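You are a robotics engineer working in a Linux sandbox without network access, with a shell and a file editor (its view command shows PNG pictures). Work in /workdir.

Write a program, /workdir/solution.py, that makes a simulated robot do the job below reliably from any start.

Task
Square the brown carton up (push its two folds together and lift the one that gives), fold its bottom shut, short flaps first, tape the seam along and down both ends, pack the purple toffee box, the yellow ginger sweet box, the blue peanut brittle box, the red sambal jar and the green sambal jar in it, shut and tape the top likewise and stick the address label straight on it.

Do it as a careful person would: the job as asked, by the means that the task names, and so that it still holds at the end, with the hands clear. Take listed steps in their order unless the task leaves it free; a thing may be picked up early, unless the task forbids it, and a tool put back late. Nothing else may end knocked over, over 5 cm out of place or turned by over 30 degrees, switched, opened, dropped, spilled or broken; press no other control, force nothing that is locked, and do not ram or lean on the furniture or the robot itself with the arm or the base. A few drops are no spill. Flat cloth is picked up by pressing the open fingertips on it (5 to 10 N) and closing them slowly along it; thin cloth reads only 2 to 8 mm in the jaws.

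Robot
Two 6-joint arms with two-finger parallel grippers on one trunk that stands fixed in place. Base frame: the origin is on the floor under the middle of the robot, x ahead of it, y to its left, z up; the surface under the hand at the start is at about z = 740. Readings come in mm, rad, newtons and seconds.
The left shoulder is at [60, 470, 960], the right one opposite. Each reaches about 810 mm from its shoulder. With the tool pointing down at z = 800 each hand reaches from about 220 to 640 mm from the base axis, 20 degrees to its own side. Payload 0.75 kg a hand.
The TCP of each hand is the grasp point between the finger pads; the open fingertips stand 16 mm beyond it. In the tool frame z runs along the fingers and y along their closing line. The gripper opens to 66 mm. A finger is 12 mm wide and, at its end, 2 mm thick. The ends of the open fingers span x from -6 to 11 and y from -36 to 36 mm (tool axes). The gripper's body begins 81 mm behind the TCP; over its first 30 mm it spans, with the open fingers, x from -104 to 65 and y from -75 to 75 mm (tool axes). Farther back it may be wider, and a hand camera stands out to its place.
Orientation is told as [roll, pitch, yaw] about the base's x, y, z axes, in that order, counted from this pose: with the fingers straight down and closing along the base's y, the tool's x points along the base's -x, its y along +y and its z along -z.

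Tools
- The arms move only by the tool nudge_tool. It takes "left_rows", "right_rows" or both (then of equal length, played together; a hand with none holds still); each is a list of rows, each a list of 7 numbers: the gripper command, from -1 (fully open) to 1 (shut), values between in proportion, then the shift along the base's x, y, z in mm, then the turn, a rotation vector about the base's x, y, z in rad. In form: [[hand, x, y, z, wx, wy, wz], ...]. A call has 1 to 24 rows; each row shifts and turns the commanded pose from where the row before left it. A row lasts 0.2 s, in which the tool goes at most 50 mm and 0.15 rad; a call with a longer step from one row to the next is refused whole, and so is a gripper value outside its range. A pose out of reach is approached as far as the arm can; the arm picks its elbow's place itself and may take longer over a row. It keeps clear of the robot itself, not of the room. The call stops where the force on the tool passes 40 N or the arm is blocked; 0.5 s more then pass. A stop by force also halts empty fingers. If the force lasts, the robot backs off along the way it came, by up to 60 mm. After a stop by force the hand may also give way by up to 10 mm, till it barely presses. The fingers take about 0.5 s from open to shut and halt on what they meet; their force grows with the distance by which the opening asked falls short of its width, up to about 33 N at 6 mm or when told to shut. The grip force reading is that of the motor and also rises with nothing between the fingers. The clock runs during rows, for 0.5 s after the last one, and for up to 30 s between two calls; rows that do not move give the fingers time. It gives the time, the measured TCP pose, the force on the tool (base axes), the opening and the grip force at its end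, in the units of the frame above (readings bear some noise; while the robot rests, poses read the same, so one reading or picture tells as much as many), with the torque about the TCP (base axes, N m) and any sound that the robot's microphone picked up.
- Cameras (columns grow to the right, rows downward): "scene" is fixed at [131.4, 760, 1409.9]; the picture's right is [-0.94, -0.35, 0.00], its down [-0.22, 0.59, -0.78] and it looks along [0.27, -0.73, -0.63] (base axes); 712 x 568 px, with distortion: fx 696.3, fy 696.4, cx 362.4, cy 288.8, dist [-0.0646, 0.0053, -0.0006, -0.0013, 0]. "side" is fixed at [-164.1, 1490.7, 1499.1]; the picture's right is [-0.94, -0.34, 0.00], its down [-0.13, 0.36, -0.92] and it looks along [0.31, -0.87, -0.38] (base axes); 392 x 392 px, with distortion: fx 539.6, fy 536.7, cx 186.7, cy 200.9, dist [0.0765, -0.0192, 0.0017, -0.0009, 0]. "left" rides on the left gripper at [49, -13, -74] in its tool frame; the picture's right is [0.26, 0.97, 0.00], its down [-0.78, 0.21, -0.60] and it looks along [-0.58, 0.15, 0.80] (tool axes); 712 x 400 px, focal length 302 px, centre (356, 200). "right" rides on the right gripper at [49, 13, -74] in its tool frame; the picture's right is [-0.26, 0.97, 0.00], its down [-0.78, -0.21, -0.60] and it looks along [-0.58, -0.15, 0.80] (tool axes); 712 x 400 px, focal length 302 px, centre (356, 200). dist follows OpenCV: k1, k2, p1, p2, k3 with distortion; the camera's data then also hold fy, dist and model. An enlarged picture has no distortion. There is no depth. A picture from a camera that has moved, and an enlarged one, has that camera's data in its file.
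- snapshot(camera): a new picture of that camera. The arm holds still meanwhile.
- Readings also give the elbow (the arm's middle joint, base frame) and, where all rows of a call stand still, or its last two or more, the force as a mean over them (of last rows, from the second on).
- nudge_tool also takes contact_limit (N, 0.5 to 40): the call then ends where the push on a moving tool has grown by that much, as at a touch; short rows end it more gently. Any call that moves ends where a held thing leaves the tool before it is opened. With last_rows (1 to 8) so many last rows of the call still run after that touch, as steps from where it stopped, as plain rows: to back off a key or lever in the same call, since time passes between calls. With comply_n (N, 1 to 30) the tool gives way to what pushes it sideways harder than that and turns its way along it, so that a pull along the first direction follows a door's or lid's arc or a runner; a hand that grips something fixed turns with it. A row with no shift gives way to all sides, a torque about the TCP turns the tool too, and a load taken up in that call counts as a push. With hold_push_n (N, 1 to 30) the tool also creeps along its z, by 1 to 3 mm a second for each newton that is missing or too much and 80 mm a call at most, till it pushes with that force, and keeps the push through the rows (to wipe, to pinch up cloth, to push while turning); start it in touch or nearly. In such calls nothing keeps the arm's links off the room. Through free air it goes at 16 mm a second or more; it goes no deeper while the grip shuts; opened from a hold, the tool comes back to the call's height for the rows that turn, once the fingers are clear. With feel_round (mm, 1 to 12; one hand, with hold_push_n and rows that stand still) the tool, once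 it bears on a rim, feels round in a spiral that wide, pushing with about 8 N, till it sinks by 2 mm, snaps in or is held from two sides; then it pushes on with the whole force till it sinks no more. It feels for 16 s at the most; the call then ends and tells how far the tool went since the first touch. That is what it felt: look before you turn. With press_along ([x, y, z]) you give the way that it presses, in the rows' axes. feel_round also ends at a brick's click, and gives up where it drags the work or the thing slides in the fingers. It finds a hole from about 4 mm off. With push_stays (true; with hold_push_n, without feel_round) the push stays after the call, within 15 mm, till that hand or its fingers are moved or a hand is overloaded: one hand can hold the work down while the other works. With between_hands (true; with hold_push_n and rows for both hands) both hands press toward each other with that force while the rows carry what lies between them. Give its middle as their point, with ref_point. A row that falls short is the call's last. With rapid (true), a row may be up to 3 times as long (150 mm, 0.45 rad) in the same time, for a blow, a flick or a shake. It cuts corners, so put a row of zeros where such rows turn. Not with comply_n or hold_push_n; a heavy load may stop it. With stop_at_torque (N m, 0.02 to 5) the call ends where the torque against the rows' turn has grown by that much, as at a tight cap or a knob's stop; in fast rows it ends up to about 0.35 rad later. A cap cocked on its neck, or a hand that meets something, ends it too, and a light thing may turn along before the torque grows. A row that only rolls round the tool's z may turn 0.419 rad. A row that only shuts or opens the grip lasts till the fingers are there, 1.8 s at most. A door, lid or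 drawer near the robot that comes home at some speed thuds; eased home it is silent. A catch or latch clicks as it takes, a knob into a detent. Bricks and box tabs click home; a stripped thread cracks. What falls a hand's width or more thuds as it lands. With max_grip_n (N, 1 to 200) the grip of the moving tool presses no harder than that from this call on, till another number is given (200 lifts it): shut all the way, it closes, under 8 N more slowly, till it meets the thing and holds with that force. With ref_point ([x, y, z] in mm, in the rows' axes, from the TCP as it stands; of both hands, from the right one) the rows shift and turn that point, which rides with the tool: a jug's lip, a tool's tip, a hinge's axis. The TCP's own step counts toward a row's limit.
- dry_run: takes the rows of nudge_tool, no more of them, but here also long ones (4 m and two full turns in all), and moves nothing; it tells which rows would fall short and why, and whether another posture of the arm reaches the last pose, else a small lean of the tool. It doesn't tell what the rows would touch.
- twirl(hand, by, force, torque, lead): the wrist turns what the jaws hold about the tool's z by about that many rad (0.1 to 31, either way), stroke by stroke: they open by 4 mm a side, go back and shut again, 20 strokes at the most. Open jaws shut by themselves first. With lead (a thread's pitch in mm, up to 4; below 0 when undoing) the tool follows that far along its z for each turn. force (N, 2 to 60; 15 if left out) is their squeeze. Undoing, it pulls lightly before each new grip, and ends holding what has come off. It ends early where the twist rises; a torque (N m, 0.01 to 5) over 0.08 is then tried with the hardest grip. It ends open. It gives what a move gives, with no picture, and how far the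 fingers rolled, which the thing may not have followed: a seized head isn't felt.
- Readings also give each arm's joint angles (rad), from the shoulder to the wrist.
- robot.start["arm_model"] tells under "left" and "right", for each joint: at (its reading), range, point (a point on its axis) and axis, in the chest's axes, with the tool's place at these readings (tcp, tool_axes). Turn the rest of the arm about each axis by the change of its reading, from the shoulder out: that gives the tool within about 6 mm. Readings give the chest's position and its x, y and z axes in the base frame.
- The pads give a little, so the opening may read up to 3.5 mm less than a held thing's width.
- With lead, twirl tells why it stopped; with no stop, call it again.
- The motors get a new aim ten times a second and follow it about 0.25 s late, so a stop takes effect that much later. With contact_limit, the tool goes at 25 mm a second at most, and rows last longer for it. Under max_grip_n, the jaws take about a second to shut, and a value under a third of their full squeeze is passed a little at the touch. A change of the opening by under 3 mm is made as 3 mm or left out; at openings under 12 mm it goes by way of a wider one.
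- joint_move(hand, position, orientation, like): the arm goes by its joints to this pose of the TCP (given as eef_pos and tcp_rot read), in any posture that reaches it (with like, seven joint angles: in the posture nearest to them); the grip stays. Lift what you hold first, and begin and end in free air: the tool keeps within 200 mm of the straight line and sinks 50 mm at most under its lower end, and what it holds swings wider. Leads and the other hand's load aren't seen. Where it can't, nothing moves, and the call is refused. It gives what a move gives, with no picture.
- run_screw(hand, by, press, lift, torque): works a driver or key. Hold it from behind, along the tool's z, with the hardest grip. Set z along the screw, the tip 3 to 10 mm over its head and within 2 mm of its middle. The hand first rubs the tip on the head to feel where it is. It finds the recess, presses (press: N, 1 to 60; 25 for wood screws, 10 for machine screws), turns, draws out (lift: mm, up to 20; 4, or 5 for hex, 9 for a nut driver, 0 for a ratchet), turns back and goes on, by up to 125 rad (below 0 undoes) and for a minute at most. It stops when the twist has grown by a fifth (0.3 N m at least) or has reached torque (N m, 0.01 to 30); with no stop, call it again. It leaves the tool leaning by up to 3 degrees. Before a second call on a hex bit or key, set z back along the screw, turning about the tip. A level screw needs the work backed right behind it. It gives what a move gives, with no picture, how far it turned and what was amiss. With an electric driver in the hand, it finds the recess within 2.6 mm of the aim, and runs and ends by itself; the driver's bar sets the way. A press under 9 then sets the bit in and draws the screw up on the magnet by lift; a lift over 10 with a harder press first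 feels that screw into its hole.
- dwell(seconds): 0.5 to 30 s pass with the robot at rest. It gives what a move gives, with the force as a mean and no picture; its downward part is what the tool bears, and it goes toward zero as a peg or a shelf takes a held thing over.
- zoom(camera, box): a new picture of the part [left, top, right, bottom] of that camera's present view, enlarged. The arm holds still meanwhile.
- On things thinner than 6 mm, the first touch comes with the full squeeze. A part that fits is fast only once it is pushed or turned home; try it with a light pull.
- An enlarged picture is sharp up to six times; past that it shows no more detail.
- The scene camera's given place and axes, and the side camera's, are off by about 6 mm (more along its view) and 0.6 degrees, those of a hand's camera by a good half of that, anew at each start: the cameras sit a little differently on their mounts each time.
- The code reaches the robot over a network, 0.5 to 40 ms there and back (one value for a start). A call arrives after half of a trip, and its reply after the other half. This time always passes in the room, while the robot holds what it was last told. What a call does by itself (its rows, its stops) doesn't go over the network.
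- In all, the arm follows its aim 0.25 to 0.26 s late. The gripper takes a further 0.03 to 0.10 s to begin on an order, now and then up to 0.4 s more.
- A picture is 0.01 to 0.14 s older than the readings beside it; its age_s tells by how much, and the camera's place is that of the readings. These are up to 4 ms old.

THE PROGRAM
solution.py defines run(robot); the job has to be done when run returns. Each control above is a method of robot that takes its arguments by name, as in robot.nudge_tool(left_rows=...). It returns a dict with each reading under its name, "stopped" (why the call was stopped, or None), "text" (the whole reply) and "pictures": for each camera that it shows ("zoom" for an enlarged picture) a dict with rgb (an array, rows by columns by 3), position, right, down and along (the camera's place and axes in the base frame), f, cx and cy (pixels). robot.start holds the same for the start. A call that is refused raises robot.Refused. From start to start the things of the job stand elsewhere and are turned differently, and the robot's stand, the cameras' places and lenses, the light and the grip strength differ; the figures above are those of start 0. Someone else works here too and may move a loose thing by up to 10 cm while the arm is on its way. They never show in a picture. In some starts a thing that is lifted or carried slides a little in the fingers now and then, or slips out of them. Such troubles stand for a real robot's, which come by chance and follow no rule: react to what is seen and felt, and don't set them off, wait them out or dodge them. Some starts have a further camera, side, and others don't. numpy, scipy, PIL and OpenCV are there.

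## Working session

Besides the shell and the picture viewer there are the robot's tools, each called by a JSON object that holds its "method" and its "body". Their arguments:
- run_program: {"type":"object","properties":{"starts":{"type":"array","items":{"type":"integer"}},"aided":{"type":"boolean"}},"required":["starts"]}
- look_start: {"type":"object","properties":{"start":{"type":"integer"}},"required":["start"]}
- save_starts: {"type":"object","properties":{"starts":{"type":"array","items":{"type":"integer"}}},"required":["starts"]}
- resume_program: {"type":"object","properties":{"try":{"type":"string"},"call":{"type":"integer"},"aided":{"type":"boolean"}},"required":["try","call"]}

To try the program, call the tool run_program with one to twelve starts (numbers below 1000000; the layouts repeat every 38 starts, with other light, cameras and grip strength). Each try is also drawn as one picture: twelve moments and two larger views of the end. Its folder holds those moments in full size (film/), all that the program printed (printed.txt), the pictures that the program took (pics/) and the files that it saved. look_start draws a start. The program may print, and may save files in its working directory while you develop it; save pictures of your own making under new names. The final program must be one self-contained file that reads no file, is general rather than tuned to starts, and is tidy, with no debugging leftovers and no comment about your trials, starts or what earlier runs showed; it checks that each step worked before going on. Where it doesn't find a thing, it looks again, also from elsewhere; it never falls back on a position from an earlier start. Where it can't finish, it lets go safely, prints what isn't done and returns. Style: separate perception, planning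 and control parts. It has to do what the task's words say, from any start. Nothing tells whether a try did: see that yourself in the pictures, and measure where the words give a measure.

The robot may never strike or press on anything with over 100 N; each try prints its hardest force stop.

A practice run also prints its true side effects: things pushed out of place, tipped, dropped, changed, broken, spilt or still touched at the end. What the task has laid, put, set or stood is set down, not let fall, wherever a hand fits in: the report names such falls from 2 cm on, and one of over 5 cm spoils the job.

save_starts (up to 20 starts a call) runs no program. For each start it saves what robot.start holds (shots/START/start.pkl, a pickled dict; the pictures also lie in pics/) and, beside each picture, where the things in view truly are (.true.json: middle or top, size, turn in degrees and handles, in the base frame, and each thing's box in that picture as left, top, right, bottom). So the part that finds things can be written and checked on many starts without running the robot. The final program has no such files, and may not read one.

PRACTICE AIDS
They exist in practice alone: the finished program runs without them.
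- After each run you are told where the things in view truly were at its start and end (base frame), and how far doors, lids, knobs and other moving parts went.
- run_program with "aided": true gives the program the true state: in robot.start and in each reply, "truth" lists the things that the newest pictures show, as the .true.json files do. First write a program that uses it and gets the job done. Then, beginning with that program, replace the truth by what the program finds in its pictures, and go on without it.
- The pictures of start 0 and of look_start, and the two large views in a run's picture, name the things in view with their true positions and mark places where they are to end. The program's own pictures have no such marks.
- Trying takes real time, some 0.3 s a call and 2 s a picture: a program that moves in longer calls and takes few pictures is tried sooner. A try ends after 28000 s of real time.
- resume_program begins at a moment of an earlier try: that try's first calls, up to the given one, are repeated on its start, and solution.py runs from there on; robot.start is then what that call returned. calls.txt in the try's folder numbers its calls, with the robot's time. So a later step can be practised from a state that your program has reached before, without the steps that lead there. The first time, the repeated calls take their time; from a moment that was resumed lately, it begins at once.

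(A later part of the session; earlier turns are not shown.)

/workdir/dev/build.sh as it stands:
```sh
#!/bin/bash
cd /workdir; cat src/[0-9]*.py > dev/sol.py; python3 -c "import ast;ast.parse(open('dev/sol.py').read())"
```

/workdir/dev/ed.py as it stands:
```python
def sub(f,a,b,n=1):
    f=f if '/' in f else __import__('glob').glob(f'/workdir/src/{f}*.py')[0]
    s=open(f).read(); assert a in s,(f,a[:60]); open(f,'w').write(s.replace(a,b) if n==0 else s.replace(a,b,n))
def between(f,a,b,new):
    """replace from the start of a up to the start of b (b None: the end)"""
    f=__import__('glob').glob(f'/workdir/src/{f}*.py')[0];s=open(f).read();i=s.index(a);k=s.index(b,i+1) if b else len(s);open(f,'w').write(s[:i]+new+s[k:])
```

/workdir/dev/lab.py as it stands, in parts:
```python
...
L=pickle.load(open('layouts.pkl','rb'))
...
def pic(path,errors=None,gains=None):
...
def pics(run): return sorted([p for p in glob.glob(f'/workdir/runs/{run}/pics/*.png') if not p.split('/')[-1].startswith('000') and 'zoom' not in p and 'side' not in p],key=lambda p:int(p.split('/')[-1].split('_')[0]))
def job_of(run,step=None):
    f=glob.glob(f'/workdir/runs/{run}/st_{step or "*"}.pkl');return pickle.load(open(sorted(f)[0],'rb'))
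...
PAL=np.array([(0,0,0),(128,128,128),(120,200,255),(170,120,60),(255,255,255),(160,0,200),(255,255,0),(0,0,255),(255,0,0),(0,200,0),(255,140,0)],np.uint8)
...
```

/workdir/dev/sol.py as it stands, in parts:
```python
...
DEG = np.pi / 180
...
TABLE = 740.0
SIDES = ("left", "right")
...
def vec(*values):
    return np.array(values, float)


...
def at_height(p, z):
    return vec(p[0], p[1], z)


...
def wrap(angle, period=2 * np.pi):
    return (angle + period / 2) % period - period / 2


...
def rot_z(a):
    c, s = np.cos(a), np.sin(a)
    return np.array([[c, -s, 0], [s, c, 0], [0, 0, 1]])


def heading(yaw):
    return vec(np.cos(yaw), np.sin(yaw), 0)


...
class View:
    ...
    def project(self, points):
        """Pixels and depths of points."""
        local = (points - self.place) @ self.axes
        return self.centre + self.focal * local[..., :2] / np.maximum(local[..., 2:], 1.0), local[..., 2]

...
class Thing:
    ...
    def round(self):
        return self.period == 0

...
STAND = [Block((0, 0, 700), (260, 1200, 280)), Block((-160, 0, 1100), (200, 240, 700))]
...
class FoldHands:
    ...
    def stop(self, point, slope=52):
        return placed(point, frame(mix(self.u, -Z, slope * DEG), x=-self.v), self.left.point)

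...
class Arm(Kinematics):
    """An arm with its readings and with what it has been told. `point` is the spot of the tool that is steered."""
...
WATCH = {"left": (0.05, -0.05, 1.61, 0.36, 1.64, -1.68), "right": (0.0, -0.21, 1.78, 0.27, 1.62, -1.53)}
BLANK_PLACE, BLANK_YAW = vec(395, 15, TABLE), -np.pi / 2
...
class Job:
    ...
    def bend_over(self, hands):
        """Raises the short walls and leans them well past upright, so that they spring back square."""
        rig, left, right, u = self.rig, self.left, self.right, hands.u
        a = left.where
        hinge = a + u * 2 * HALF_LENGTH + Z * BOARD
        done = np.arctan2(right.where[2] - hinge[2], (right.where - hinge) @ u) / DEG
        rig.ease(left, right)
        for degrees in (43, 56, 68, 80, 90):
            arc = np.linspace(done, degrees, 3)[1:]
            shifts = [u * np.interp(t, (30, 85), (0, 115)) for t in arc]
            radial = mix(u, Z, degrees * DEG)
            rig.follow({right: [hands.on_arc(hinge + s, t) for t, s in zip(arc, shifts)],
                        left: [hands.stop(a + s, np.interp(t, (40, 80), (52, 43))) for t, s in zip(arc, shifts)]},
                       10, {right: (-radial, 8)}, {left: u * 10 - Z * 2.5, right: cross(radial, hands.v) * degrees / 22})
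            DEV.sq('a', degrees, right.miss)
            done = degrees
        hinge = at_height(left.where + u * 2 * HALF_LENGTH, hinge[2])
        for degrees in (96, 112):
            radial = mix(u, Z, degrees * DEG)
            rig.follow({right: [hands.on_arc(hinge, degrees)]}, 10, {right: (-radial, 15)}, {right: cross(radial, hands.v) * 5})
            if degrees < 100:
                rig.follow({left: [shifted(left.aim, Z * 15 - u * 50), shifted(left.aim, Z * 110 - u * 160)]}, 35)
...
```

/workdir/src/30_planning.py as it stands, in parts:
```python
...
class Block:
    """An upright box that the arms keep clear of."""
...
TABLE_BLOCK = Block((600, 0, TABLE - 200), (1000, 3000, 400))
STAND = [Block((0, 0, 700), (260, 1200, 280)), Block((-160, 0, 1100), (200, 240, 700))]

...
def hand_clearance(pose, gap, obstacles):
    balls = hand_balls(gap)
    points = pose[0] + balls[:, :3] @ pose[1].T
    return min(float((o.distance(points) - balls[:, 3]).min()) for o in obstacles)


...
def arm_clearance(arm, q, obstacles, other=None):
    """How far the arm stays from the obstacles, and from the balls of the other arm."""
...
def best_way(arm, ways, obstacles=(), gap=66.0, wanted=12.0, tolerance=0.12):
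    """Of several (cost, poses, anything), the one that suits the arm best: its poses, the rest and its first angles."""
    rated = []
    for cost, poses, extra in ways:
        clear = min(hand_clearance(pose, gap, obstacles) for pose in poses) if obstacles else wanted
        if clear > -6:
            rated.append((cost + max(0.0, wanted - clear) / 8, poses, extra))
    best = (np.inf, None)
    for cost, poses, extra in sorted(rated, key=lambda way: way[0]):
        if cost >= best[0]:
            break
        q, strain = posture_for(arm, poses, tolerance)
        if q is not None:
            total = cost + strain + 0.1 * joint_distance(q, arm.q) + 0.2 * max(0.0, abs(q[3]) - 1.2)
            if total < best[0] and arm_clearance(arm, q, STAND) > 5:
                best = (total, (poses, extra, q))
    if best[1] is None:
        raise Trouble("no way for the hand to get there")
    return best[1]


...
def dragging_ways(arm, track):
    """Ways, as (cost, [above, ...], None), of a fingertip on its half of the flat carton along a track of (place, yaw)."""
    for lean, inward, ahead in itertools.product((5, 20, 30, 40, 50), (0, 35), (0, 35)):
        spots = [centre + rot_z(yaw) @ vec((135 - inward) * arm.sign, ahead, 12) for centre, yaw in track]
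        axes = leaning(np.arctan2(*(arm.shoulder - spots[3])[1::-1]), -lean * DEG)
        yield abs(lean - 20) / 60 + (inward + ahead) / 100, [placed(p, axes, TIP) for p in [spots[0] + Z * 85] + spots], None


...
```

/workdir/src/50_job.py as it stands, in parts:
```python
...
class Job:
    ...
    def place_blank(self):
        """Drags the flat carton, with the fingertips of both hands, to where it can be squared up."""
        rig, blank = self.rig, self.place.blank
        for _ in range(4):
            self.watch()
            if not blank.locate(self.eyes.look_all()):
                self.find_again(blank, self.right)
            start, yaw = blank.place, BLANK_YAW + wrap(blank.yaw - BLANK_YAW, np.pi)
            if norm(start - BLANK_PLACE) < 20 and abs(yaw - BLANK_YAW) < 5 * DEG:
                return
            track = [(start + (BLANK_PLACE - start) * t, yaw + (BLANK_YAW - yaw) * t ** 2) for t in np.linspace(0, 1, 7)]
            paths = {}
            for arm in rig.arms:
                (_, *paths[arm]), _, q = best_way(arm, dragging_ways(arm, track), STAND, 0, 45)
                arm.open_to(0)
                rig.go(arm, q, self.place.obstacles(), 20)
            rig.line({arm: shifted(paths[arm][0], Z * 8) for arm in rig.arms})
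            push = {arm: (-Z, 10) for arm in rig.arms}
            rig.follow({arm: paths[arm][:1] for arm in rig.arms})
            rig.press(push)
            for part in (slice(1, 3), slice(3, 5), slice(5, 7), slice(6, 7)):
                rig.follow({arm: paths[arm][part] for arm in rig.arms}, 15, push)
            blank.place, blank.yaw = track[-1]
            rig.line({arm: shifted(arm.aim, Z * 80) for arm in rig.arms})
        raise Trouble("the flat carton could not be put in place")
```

{"method": "run_program", "body": {"starts": [38,47]}}

```text
start 38: the program ran to its end; ended at 11 s after 12 calls; force stops 0; side effects: none; picture: runs/108_start38/film.png
truly, at the start (base frame, mm): brown carton middle [365.0, -15.0, 742.0], turned -90.0 degrees; purple toffee box middle [563.0, 90.0, 756.0], turned 173.0 degrees; brown carton inside top [320.0, -15.0, 828.0], turned -90.0 degrees; yellow ginger sweet box middle [570.0, 3.0, 755.0], turned 31.0 degrees; blue peanut brittle box middle [345.0, 196.0, 757.0], turned -42.0 degrees; red sambal jar middle [239.0, 319.0, 770.0], turned 177.0 degrees; green sambal jar middle [368.0, 352.0, 770.0], turned 102.0 degrees; address label middle [585.0, -350.0, 815.0], turned -90.0 degrees; brown carton back wall middle [365.0, -185.0, 752.0], turned to 178.0 degrees (shut 90.0, open 0.0); brown carton back bottom flap middle [271.0, -185.0, 752.0], turned to 0.0 degrees (shut 90.0, open 0.0); brown carton left wall middle [365.0, 20.0, 749.0], turned to 2.0 degrees (shut 90.0, open 0.0); brown carton front bottom flap middle [271.0, -15.0, 742.0], turned to 0.0 degrees (shut 90.0, open 0.0); brown carton left bottom flap middle [275.0, 20.0, 749.0], turned to 0.0 degrees (shut 90.0, open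 0.0); brown carton right wall middle [365.0, -220.0, 745.0], turned to 2.0 degrees (shut 90.0, open 0.0); brown carton back top flap middle [459.0, -185.0, 752.0], turned to 0.0 degrees (shut 90.0, open 0.0); brown carton right bottom flap middle [275.0, -220.0, 745.0], turned to -0.0 degrees (shut 90.0, open 0.0)
truly, at the end (base frame, mm): brown carton middle [365.0, -15.0, 742.0], turned -90.0 degrees; purple toffee box middle [563.0, 90.0, 756.0], turned 173.0 degrees; brown carton inside top [320.0, -15.0, 828.0], turned -90.0 degrees; yellow ginger sweet box middle [570.0, 3.0, 755.0], turned 31.0 degrees; blue peanut brittle box middle [345.0, 196.0, 757.0], turned -42.0 degrees; red sambal jar middle [239.0, 319.0, 770.0], turned 177.0 degrees; green sambal jar middle [368.0, 352.0, 770.0], turned 102.0 degrees; address label middle [585.0, -350.0, 815.0], turned -90.0 degrees; brown carton left bottom flap middle [275.0, 20.0, 749.0], turned to 0.0 degrees (shut 90.0, open 0.0); brown carton front bottom flap middle [271.0, -15.0, 742.0], turned to 0.0 degrees (shut 90.0, open 0.0); brown carton left wall middle [365.0, 20.0, 749.0], turned to 2.0 degrees (shut 90.0, open 0.0); brown carton back bottom flap middle [271.0, -185.0, 752.0], turned to 0.0 degrees (shut 90.0, open 0.0); brown carton left top flap middle [455.0, 20.0, 749.0], turned to 0.0 degrees (shut 90.0, open 0.0); brown carton front top flap middle [459.0, -15.0, 742.0], turned to 0.0 degrees (shut 90.0, open 0.0); red tape gun middle [373.0, -471.0, 769.0], turned 2.0 degrees; brown carton back wall middle [365.0, -185.0, 752.0], turned to 178.0 degrees (shut 90.0, open 0.0)
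truly, parts that move: brown carton back wall turns from 90 (shut) to 0 (open) degrees: 178 at the start, 178 to 178 on the way, 178 at the end; brown carton back bottom flap turns from 90 (shut) to 0 (open) degrees: 0 at the start, 0 to 0 on the way, 0 at the end; brown carton left wall turns from 90 (shut) to 0 (open) degrees: 2 at the start, 2 to 2 on the way, 2 at the end; brown carton front bottom flap turns from 90 (shut) to 0 (open) degrees: 0 at the start, 0 to 0 on the way, 0 at the end; brown carton left bottom flap turns from 90 (shut) to 0 (open) degrees: 0 at the start, 0 to 0 on the way, 0 at the end; brown carton right wall turns from 90 (shut) to 0 (open) degrees: 2 at the start, 2 to 2 on the way, 2 at the end; brown carton back top flap turns from 90 (shut) to 0 (open) degrees: 0 at the start, 0 to 0 on the way, 0 at the end; brown carton right bottom flap turns from 90 (shut) to 0 (open) degrees: -0 at the start, -0 to -0 on the way, -0 at the end

start 47: the program ran to its end; ended at 11 s after 12 calls; force stops 0; side effects: none; picture: runs/108_start47/film.png
truly, at the start (base frame, mm): purple toffee box middle [532.0, 26.0, 756.0], turned 106.0 degrees; brown carton inside top [228.0, -98.0, 828.0], turned -71.0 degrees; yellow ginger sweet box middle [412.0, 319.0, 755.0], turned 168.0 degrees; blue peanut brittle box middle [379.0, 209.0, 757.0], turned -57.0 degrees; red sambal jar middle [245.0, 184.0, 770.0], turned -107.0 degrees; green sambal jar middle [218.0, 349.0, 770.0], turned -147.0 degrees; address label middle [611.0, -388.0, 815.0], turned -126.0 degrees; brown carton back top flap middle [414.0, -213.0, 752.0], turned to 0.0 degrees (shut 90.0, open 0.0); brown carton back wall middle [325.0, -244.0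, 752.0], turned to 178.0 degrees (shut 90.0, open 0.0); brown carton right top flap middle [422.0, -248.0, 745.0], turned to -0.0 degrees (shut 90.0, open 0.0); brown carton front top flap middle [358.0, -53.0, 742.0], turned to 0.0 degrees (shut 90.0, open 0.0); brown carton back bottom flap middle [236.0, -275.0, 752.0], turned to 0.0 degrees (shut 90.0, open 0.0); brown carton left top flap middle [343.0, -21.0, 749.0], turned to 0.0 degrees (shut 90.0, open 0.0); brown carton right bottom flap middle [251.0, -307.0, 745.0], turned to -0.0 degrees (shut 90.0, open 0.0); brown carton left wall middle [258.0, -50.0, 749.0], turned to 2.0 degrees (shut 90.0, open 0.0); red tape gun middle [355.0, -433.0, 769.0], turned 23.0 degrees
truly, at the end (base frame, mm): purple toffee box middle [532.0, 26.0, 756.0], turned 106.0 degrees; brown carton inside top [228.0, -98.0, 828.0], turned -71.0 degrees; yellow ginger sweet box middle [412.0, 319.0, 755.0], turned 168.0 degrees; blue peanut brittle box middle [379.0, 209.0, 757.0], turned -57.0 degrees; red sambal jar middle [245.0, 184.0, 770.0], turned -107.0 degrees; green sambal jar middle [218.0, 349.0, 770.0], turned -147.0 degrees; address label middle [611.0, -388.0, 815.0], turned -126.0 degrees; brown carton left wall middle [258.0, -50.0, 749.0], turned to 2.0 degrees (shut 90.0, open 0.0); brown carton left top flap middle [343.0, -21.0, 749.0], turned to 0.0 degrees (shut 90.0, open 0.0); brown carton front top flap middle [358.0, -53.0, 742.0], turned to 0.0 degrees (shut 90.0, open 0.0); brown carton left bottom flap middle [173.0, -79.0, 749.0], turned to 0.0 degrees (shut 90.0, open 0.0); brown carton front bottom flap middle [181.0, -114.0, 742.0], turned to 0.0 degrees (shut 90.0, open 0.0); red tape gun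 middle [355.0, -433.0, 769.0], turned 23.0 degrees; brown carton back wall middle [325.0, -244.0, 752.0], turned to 178.0 degrees (shut 90.0, open 0.0); brown carton back top flap middle [414.0, -213.0, 752.0], turned to 0.0 degrees (shut 90.0, open 0.0); brown carton right bottom flap middle [251.0, -307.0, 745.0], turned to -0.0 degrees (shut 90.0, open 0.0)
truly, parts that move: brown carton back top flap turns from 90 (shut) to 0 (open) degrees: 0 at the start, 0 to 0 on the way, 0 at the end; brown carton back wall turns from 90 (shut) to 0 (open) degrees: 178 at the start, 178 to 178 on the way, 178 at the end; brown carton right top flap turns from 90 (shut) to 0 (open) degrees: -0 at the start, -0 to -0 on the way, -0 at the end; brown carton front top flap turns from 90 (shut) to 0 (open) degrees: 0 at the start, 0 to 0 on the way, 0 at the end; brown carton back bottom flap turns from 90 (shut) to 0 (open) degrees: 0 at the start, 0 to 0 on the way, 0 at the end; brown carton left top flap turns from 90 (shut) to 0 (open) degrees: 0 at the start, 0 to 0 on the way, 0 at the end; brown carton right bottom flap turns from 90 (shut) to 0 (open) degrees: -0 at the start, -0 to -0 on the way, -0 at the end; brown carton left wall turns from 90 (shut) to 0 (open) degrees: 2 at the start, 2 to 2 on the way, 2 at the end
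```

```bash
cd /workdir; cat runs/108_start*/log.txt
```

```text
[320.   0. 755.] [-1. -0. -0.] (array([253.,   0., 755.]), "the arm would meet the robot's body")
[320. 200. 755.] [-1. -0. -0.] (array([253., 200., 755.]), "the arm would meet the robot's body")
[140.  30. 940.] [-0. -0. -1.] (array([140.,  30., 855.]), "the arm would meet the robot's body")
[200.  10. 980.] [-0. -0. -1.] (array([200.,  10., 912.]), "the arm would meet the robot's body")
[230.  10. 980.] [-0. -0. -1.] (array([230.,  10., 912.]), "the arm would meet the robot's body")
[260.  10. 980.] [-0. -0. -1.] (array([260.,  10., 912.]), "the arm would meet the robot's body")
[280.  10. 980.] [-0. -0. -1.] (array([280.,  10., 872.]), "the arm would meet the robot's body")
[320.   0. 755.] [-1. -0. -0.] (array([253.,   0., 755.]), "the arm would meet the robot's body")
[320. 200. 755.] [-1. -0. -0.] (array([253., 200., 755.]), "the arm would meet the robot's body")
[140.  30. 940.] [-0. -0. -1.] (array([140.,  30., 855.]), "the arm would meet the robot's body")
[200.  10. 980.] [-0. -0. -1.] (array([200.,  10., 912.]), "the arm would meet the robot's body")
[230.  10. 980.] [-0. -0. -1.] (array([230.,  10., 912.]), "the arm would meet the robot's body")
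[260.  10. 980.] [-0. -0. -1.] (array([260.,  10., 912.]), "the arm would meet the robot's body")
[280.  10. 980.] [-0. -0. -1.] (array([280.,  10., 872.]), "the arm would meet the robot's body")
```

```bash
cd /workdir/dev; python3 - <<'E'
from ed import *
sub('30','Block((0, 0, 700), (260, 1200, 280))','Block((0, 0, 700), (352, 1200, 272))')
sub('30','arm_clearance(arm, q, STAND) > 5','arm_clearance(arm, q, STAND) > -3')
sub('50','STAND, 0, 45)','STAND, 0, 20)')
sub('30','(5, 20, 30, 40, 50), (0, 35), (0, 35))','(5, 20, 30, 40, 50), (0, 35), (0, 30, 45))')
sub('52','''            shifts = [u * np.interp(t, (30, 85), (0, 115)) for t in arc]''','''            shifts = [u * np.interp(t, (38, 86), (0, 115)) for t in arc]''')
sub('52','''hands.stop(a + s, np.interp(t, (40, 80), (52, 43)))''','''hands.stop(a + s + Z * np.interp(t, (30, 43), (2, 7)), np.interp(t, (40, 80), (52, 43)))
                              ''')
sub('52','{left: u * 10 - Z * 2.5, right','{left: u * 8, right')
E
bash build.sh; python3 - <<'E'
from lab import *
for k in range(38):
    c=L[k].get('brown carton')
    if not c: print(k,'?');continue
    y0=c['yaw']*DEG;start=at_height(vec(*c['centre'])+heading(y0)*85,TABLE);yaw=BLANK_YAW+wrap(y0-BLANK_YAW,np.pi)
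    track=[(start + (BLANK_PLACE - start) * t, yaw + (BLANK_YAW - yaw) * t ** 2) for t in np.linspace(0, 1, 7)]
    o=f'{k} {start[:2].round()} {yaw/DEG:.0f}'
    for s in SIDES:
        a=Arm(s);a.q=vec(*WATCH[s])
        try:
            ps,_,q=best_way(a,dragging_ways(a,track),STAND,0,20);cl=min(hand_clearance(p,0,STAND) for p in ps)
            if cl<25: o+=f' {s} cl{cl:.0f} lean{np.arccos(-ps[1][1][2,2])/DEG:.0f} {((ps[1][0]-start)@rot_z(yaw))[:2].round()}'
        except Trouble: o+=f' {s} NONE'
    if 'left' in o or 'right' in o: print(o)
E
```

```text
9 [ 298. -163.] -71 left cl23 lean20 [-138.   29.]
12 [ 289. -159.] -85 left cl19 lean20 [-138.   -2.]
```

```bash
cd /workdir; for s in 45 49; do tail -n 5 runs/106_start$s/log.txt | cut -c1-220; done; cd dev; python3 - <<'E'
from lab import *
V=[]
for s in (45,49):
    j,_,T=job_of(f'106_start{s}','fail');P=pics(f'106_start{s}')
    for n in ('red sambal jar','green sambal jar'):
        t=T[n]
        if abs(t['tilt'])<30: continue
        print(s,t);c=vec(*t['centre']);k=0
        for p in P[::-1][:14]:
            v=pic(p,j.eyes.errors,j.eyes.gains);px,d=v.project(c)
            if d>0 and 30<px[0]<680 and 30<px[1]<v.rgb.shape[0]-30 and k<4:
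                h=60*v.focal[0]/d;M=np.array([[100/h,0,100-px[0]*100/h],[0,100/h,100-px[1]*100/h]]);k+=1
                V.append(np.vstack([cv2.warpAffine(np.ascontiguousarray(v.rgb),M,(200,200)),cv2.warpAffine(PAL[v.colours],M,(200,200),flags=0)]))
cv2.imwrite('v.png',np.hstack(V)[...,::-1])
E
```

```text
  [102] stopped in row 6 (left hand): the held thing left the tool; the commanded pose is now the measured one 
  SLIP green sambal jar [303.4 134.9 917.1] [266.0, 86.0, 765.0] 148.0 89 True
FAIL Trouble('the green sambal jar was lost') @ clear_room:1718 > set_aside:1709 > after_slip:1691 > find_again:1635
== fail 133
T[372, -102, 742] -96/0 w2~,2 B 0~ -0 0~ 0 T 0~ -0 0~ 0
  [112] stopped in row 6 (left hand): the held thing left the tool; the commanded pose is now the measured one 
  SLIP red sambal jar [596.4  85.4 901.3] [604.0, 60.0, 778.0] 86.0 38 True
FAIL Trouble('the red sambal jar could not be picked up') @ clear_room:1718 > set_aside:1705 > carry:1672 > pick:1667
== fail 151
T[439, -112, 742] -110/0 w2,2 B 0 -0~ 0 0~ T 0 -0~ 0 0~
45 {'name': 'green sambal jar', 'centre': [266.0, 86.0, 765.0], 'size': [51.0, 51.0, 60.0], 'yaw': 148.0, 'tilt': 89, 'foot_top_z': [733.0, 798.0]}
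49 {'name': 'red sambal jar', 'centre': [642.0, -22.0, 765.0], 'size': [51.0, 51.0, 60.0], 'yaw': 5.0, 'tilt': 89, 'foot_top_z': [731.0, 800.0]}
```

View /workdir/dev/v.png

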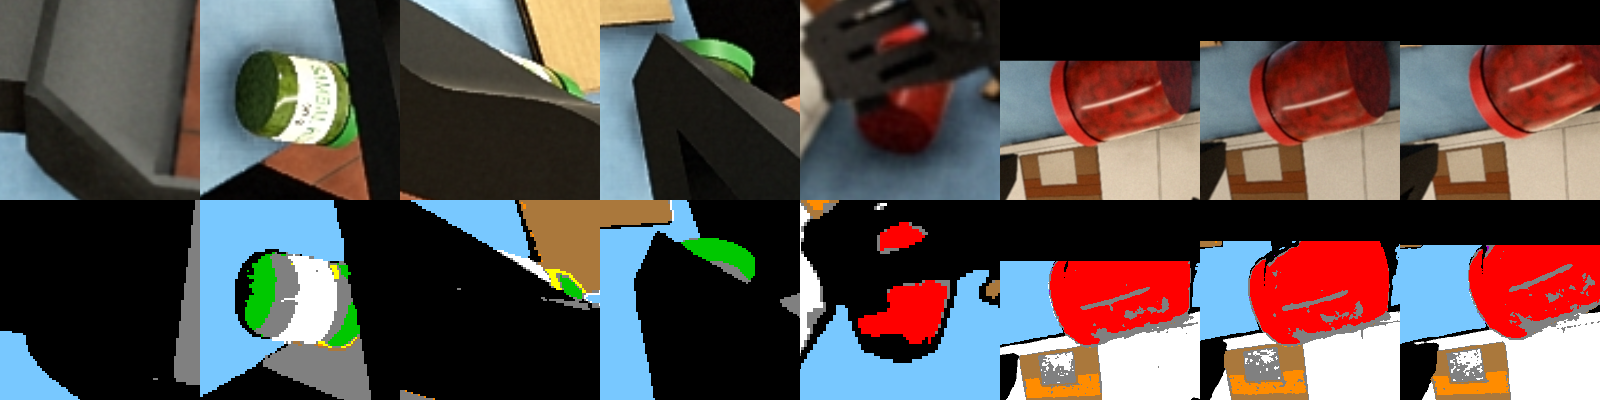

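```bash
cd /workdir; grep -l "held thing left" runs/*/log.txt runs/*/printed.txt 2>/dev/null | while read f; do echo $f $(grep -B1 -m1 "held thing left" $f | cut -c1-110 | tr '\n' '|'); done | tail -20; sed -n 1,95p src/20_perception.py
```

```text
runs/071_start26/log.txt 70 L[-44 10 82]m[ 1 1 -3]F[-10 2 6] R[73 8 78]m[-12 0 -6]F[ 4 -3 8] T[347, -98, 876] -13/90 w22,| [178] stopped in row 4 (left hand): the held thing left the tool; the commanded pose is now the measured one|
runs/072_start26/log.txt near L[-66 6 144]m[-3 4 6]F[ 0 0 -2] R[40 -6 60]m[0 4 5]F[0 1 6] T[390, -118, 876] -14/90 w88,88 B 60 9| [204] stopped in row 3 (right hand): the held thing left the tool; the commanded pose is now the measured on|
runs/093_start20/log.txt == survey call 63 sim 80 real 139 T[408, 31, 742] -101/0 w2,2~ B 0~ -0~ 0~ 0~ T 0 -0~ 0 0| [71] stopped in row 5 (left hand): the held thing left the tool; the commanded pose is now the measured one |
runs/106_start45/log.txt == survey call 59 sim 78 real 177 T[372, -102, 742] -96/0 w2~,2 B 0~ -0~ 0~ 0~ T 0 -0 0 0| [102] stopped in row 6 (left hand): the held thing left the tool; the commanded pose is now the measured one|
runs/106_start49/log.txt == survey call 59 sim 82 real 206 T[439, -112, 742] -110/0 w2~,2 B 0~ -0~ 0~ 0~ T 0 -0 0 0| [112] stopped in row 6 (left hand): the held thing left the tool; the commanded pose is now the measured one|
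# ======================================================================================================
# Perception
# ======================================================================================================

COLOURS = ("dark", "other", "cloth", "card", "white", "purple", "yellow", "blue", "red", "green", "orange")
DARK, OTHER, CLOTH, CARD, WHITE, PURPLE, YELLOW, BLUE, RED, GREEN, ORANGE = range(len(COLOURS))


def hues(rgb, blur=0.7):
    """Hue in degrees, strength and value up to 255."""
    hue, strength, value = cv2.split(cv2.cvtColor(cv2.GaussianBlur(rgb.astype(np.float32), (0, 0), blur), cv2.COLOR_RGB2HSV))
    return hue, strength * 255, value


def white_balance(views):
    """Gains for red, green and blue that make the robot's black about neutral and give brown card its usual hue."""
    pixels = np.vstack([cv2.blur(view.rgb, (5, 5))[::3, ::3].reshape(-1, 3) for view in views]) + 0.5
    ratios = pixels / pixels[:, 1:2]
    black = (pixels.min(axis=1) > 0.7 * pixels.max(axis=1)) & (pixels[:, 1] > 25) & (pixels[:, 1] < 80)
    gains = np.median(ratios[black], axis=0) ** -0.55 if black.sum() > 300 else np.ones(3)
    hue, strength, value = (part.ravel() for part in hues((pixels * gains)[:, None], 0.01))
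    card = (hue > 24) & (hue < 48) & (strength > 70) & (strength < 165) & (value > 80) & (value < 245)
    if card.sum() > 300:
        red, _, blue = np.median(ratios[card], axis=0) * gains
        gains[0] *= np.clip((blue + (1 - blue) * 60 / 35) / red, 0.95, 1.05)
    return gains


def sort_colours(rgb):
    """The colour class of each pixel. DARK is the robot or deep shade, CLOTH the table's top."""
    hue, strength, value = hues(rgb)
    bluish = (hue > 180) & (hue < 240) & (strength > 30)
    lit = bluish & (value > 110)
    usual_hue, usual = (np.median(hue[lit]), np.median(strength[lit])) if lit.sum() > 20000 else (206, 100)
    classes = [(DARK, (value < 42) | (value < 120) & (strength * value < 22 * 255)),
               (BLUE, bluish & (hue > usual_hue + 3) & (strength > usual + 15)
                & (5 * (hue - usual_hue) + strength - usual > 75)),
               (CLOTH, bluish),
               (WHITE, (strength < 42) & (value > 140)),
               (PURPLE, (hue >= 250) & (hue < 320) & (strength > 45)),
               (GREEN, (hue > 85) & (hue < 160) & (strength > 65)),
               (YELLOW, (hue > 42) & (hue < 68) & (strength > 80)),
               (RED, ((hue > 345) | (hue < 9)) & (strength > 120)),
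               (ORANGE, (hue > 22) & (hue <= 42) & (strength > 172)),
               (CARD, (hue > 23) & (hue <= 42) & (strength > 66))]
    return np.select([where for _, where in classes], [name for name, _ in classes], OTHER).astype(np.uint8)


class View:
    """A picture without distortion, and the place of its camera."""

    def __init__(self, picture, source, arm=None, gains=1.0):
        self.source, self.q = source, None if arm is None else arm.q.copy()
        self.rgb = np.ascontiguousarray(picture["rgb"], np.uint8)
        self.focal = vec(picture["f"], picture.get("fy") or picture["f"])
        self.centre = vec(picture["cx"], picture["cy"]) - 0.5
        if picture.get("dist") is not None:
            lens = np.array([[self.focal[0], 0, self.centre[0]], [0, self.focal[1], self.centre[1]], [0, 0, 1]])
            self.rgb = cv2.undistort(self.rgb, lens, np.asarray(picture["dist"], float))
        axes = np.column_stack([picture["right"], picture["down"], picture["along"]])
        self.told = np.asarray(picture["position"], float), Rotation.from_matrix(axes).as_matrix()
        self.place, self.axes = self.told
        self.colours = sort_colours(self.rgb * gains)

    def corrected(self, errors, arm=None):
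        """The camera's pose, given its errors: shift and turn on its mount, then the zeros of the arm's joints."""
        place, axes = self.told
        if arm is not None:
            read, true = arm.read_pose(self.q), arm.read_pose(self.q + errors[6:])
            change = true[1] @ read[1].T
            place, axes = true[0] + change @ (place - read[0]), change @ axes
        return place + axes @ errors[:3], axes @ rot(errors[3:6])

    def project(self, points):
        """Pixels and depths of points."""
        local = (points - self.place) @ self.axes
        return self.centre + self.focal * local[..., :2] / np.maximum(local[..., 2:], 1.0), local[..., 2]

    def colours_at(self, points):
        """The colour class that is seen toward each point; DARK outside the picture."""
        pixels, depth = self.project(points)
        size = np.array(self.colours.shape[::-1])
        inside = (depth > 30) & ((pixels >= 0) & (pixels <= size - 1)).all(axis=-1)
        pixels = np.clip(np.round(pixels), 0, size - 1).astype(int)
        return np.where(inside, self.colours[pixels[..., 1], pixels[..., 0]], DARK)

    def rgb_at(self, grid):
        """The picture as it falls on a grid of points."""
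        return cv2.remap(self.rgb, self.project(grid)[0].astype(np.float32), None, cv2.INTER_LINEAR)

    def outline(self, parts):
        """The part of the picture around convex solids (an array of their corners), and their mask in it."""
        local = (parts - self.place) @ self.axes
        if local[..., 2].min() < 15:
            local = [cut_at_depth(part, 15) for part in local if part[:, 2].max() > 15]
```

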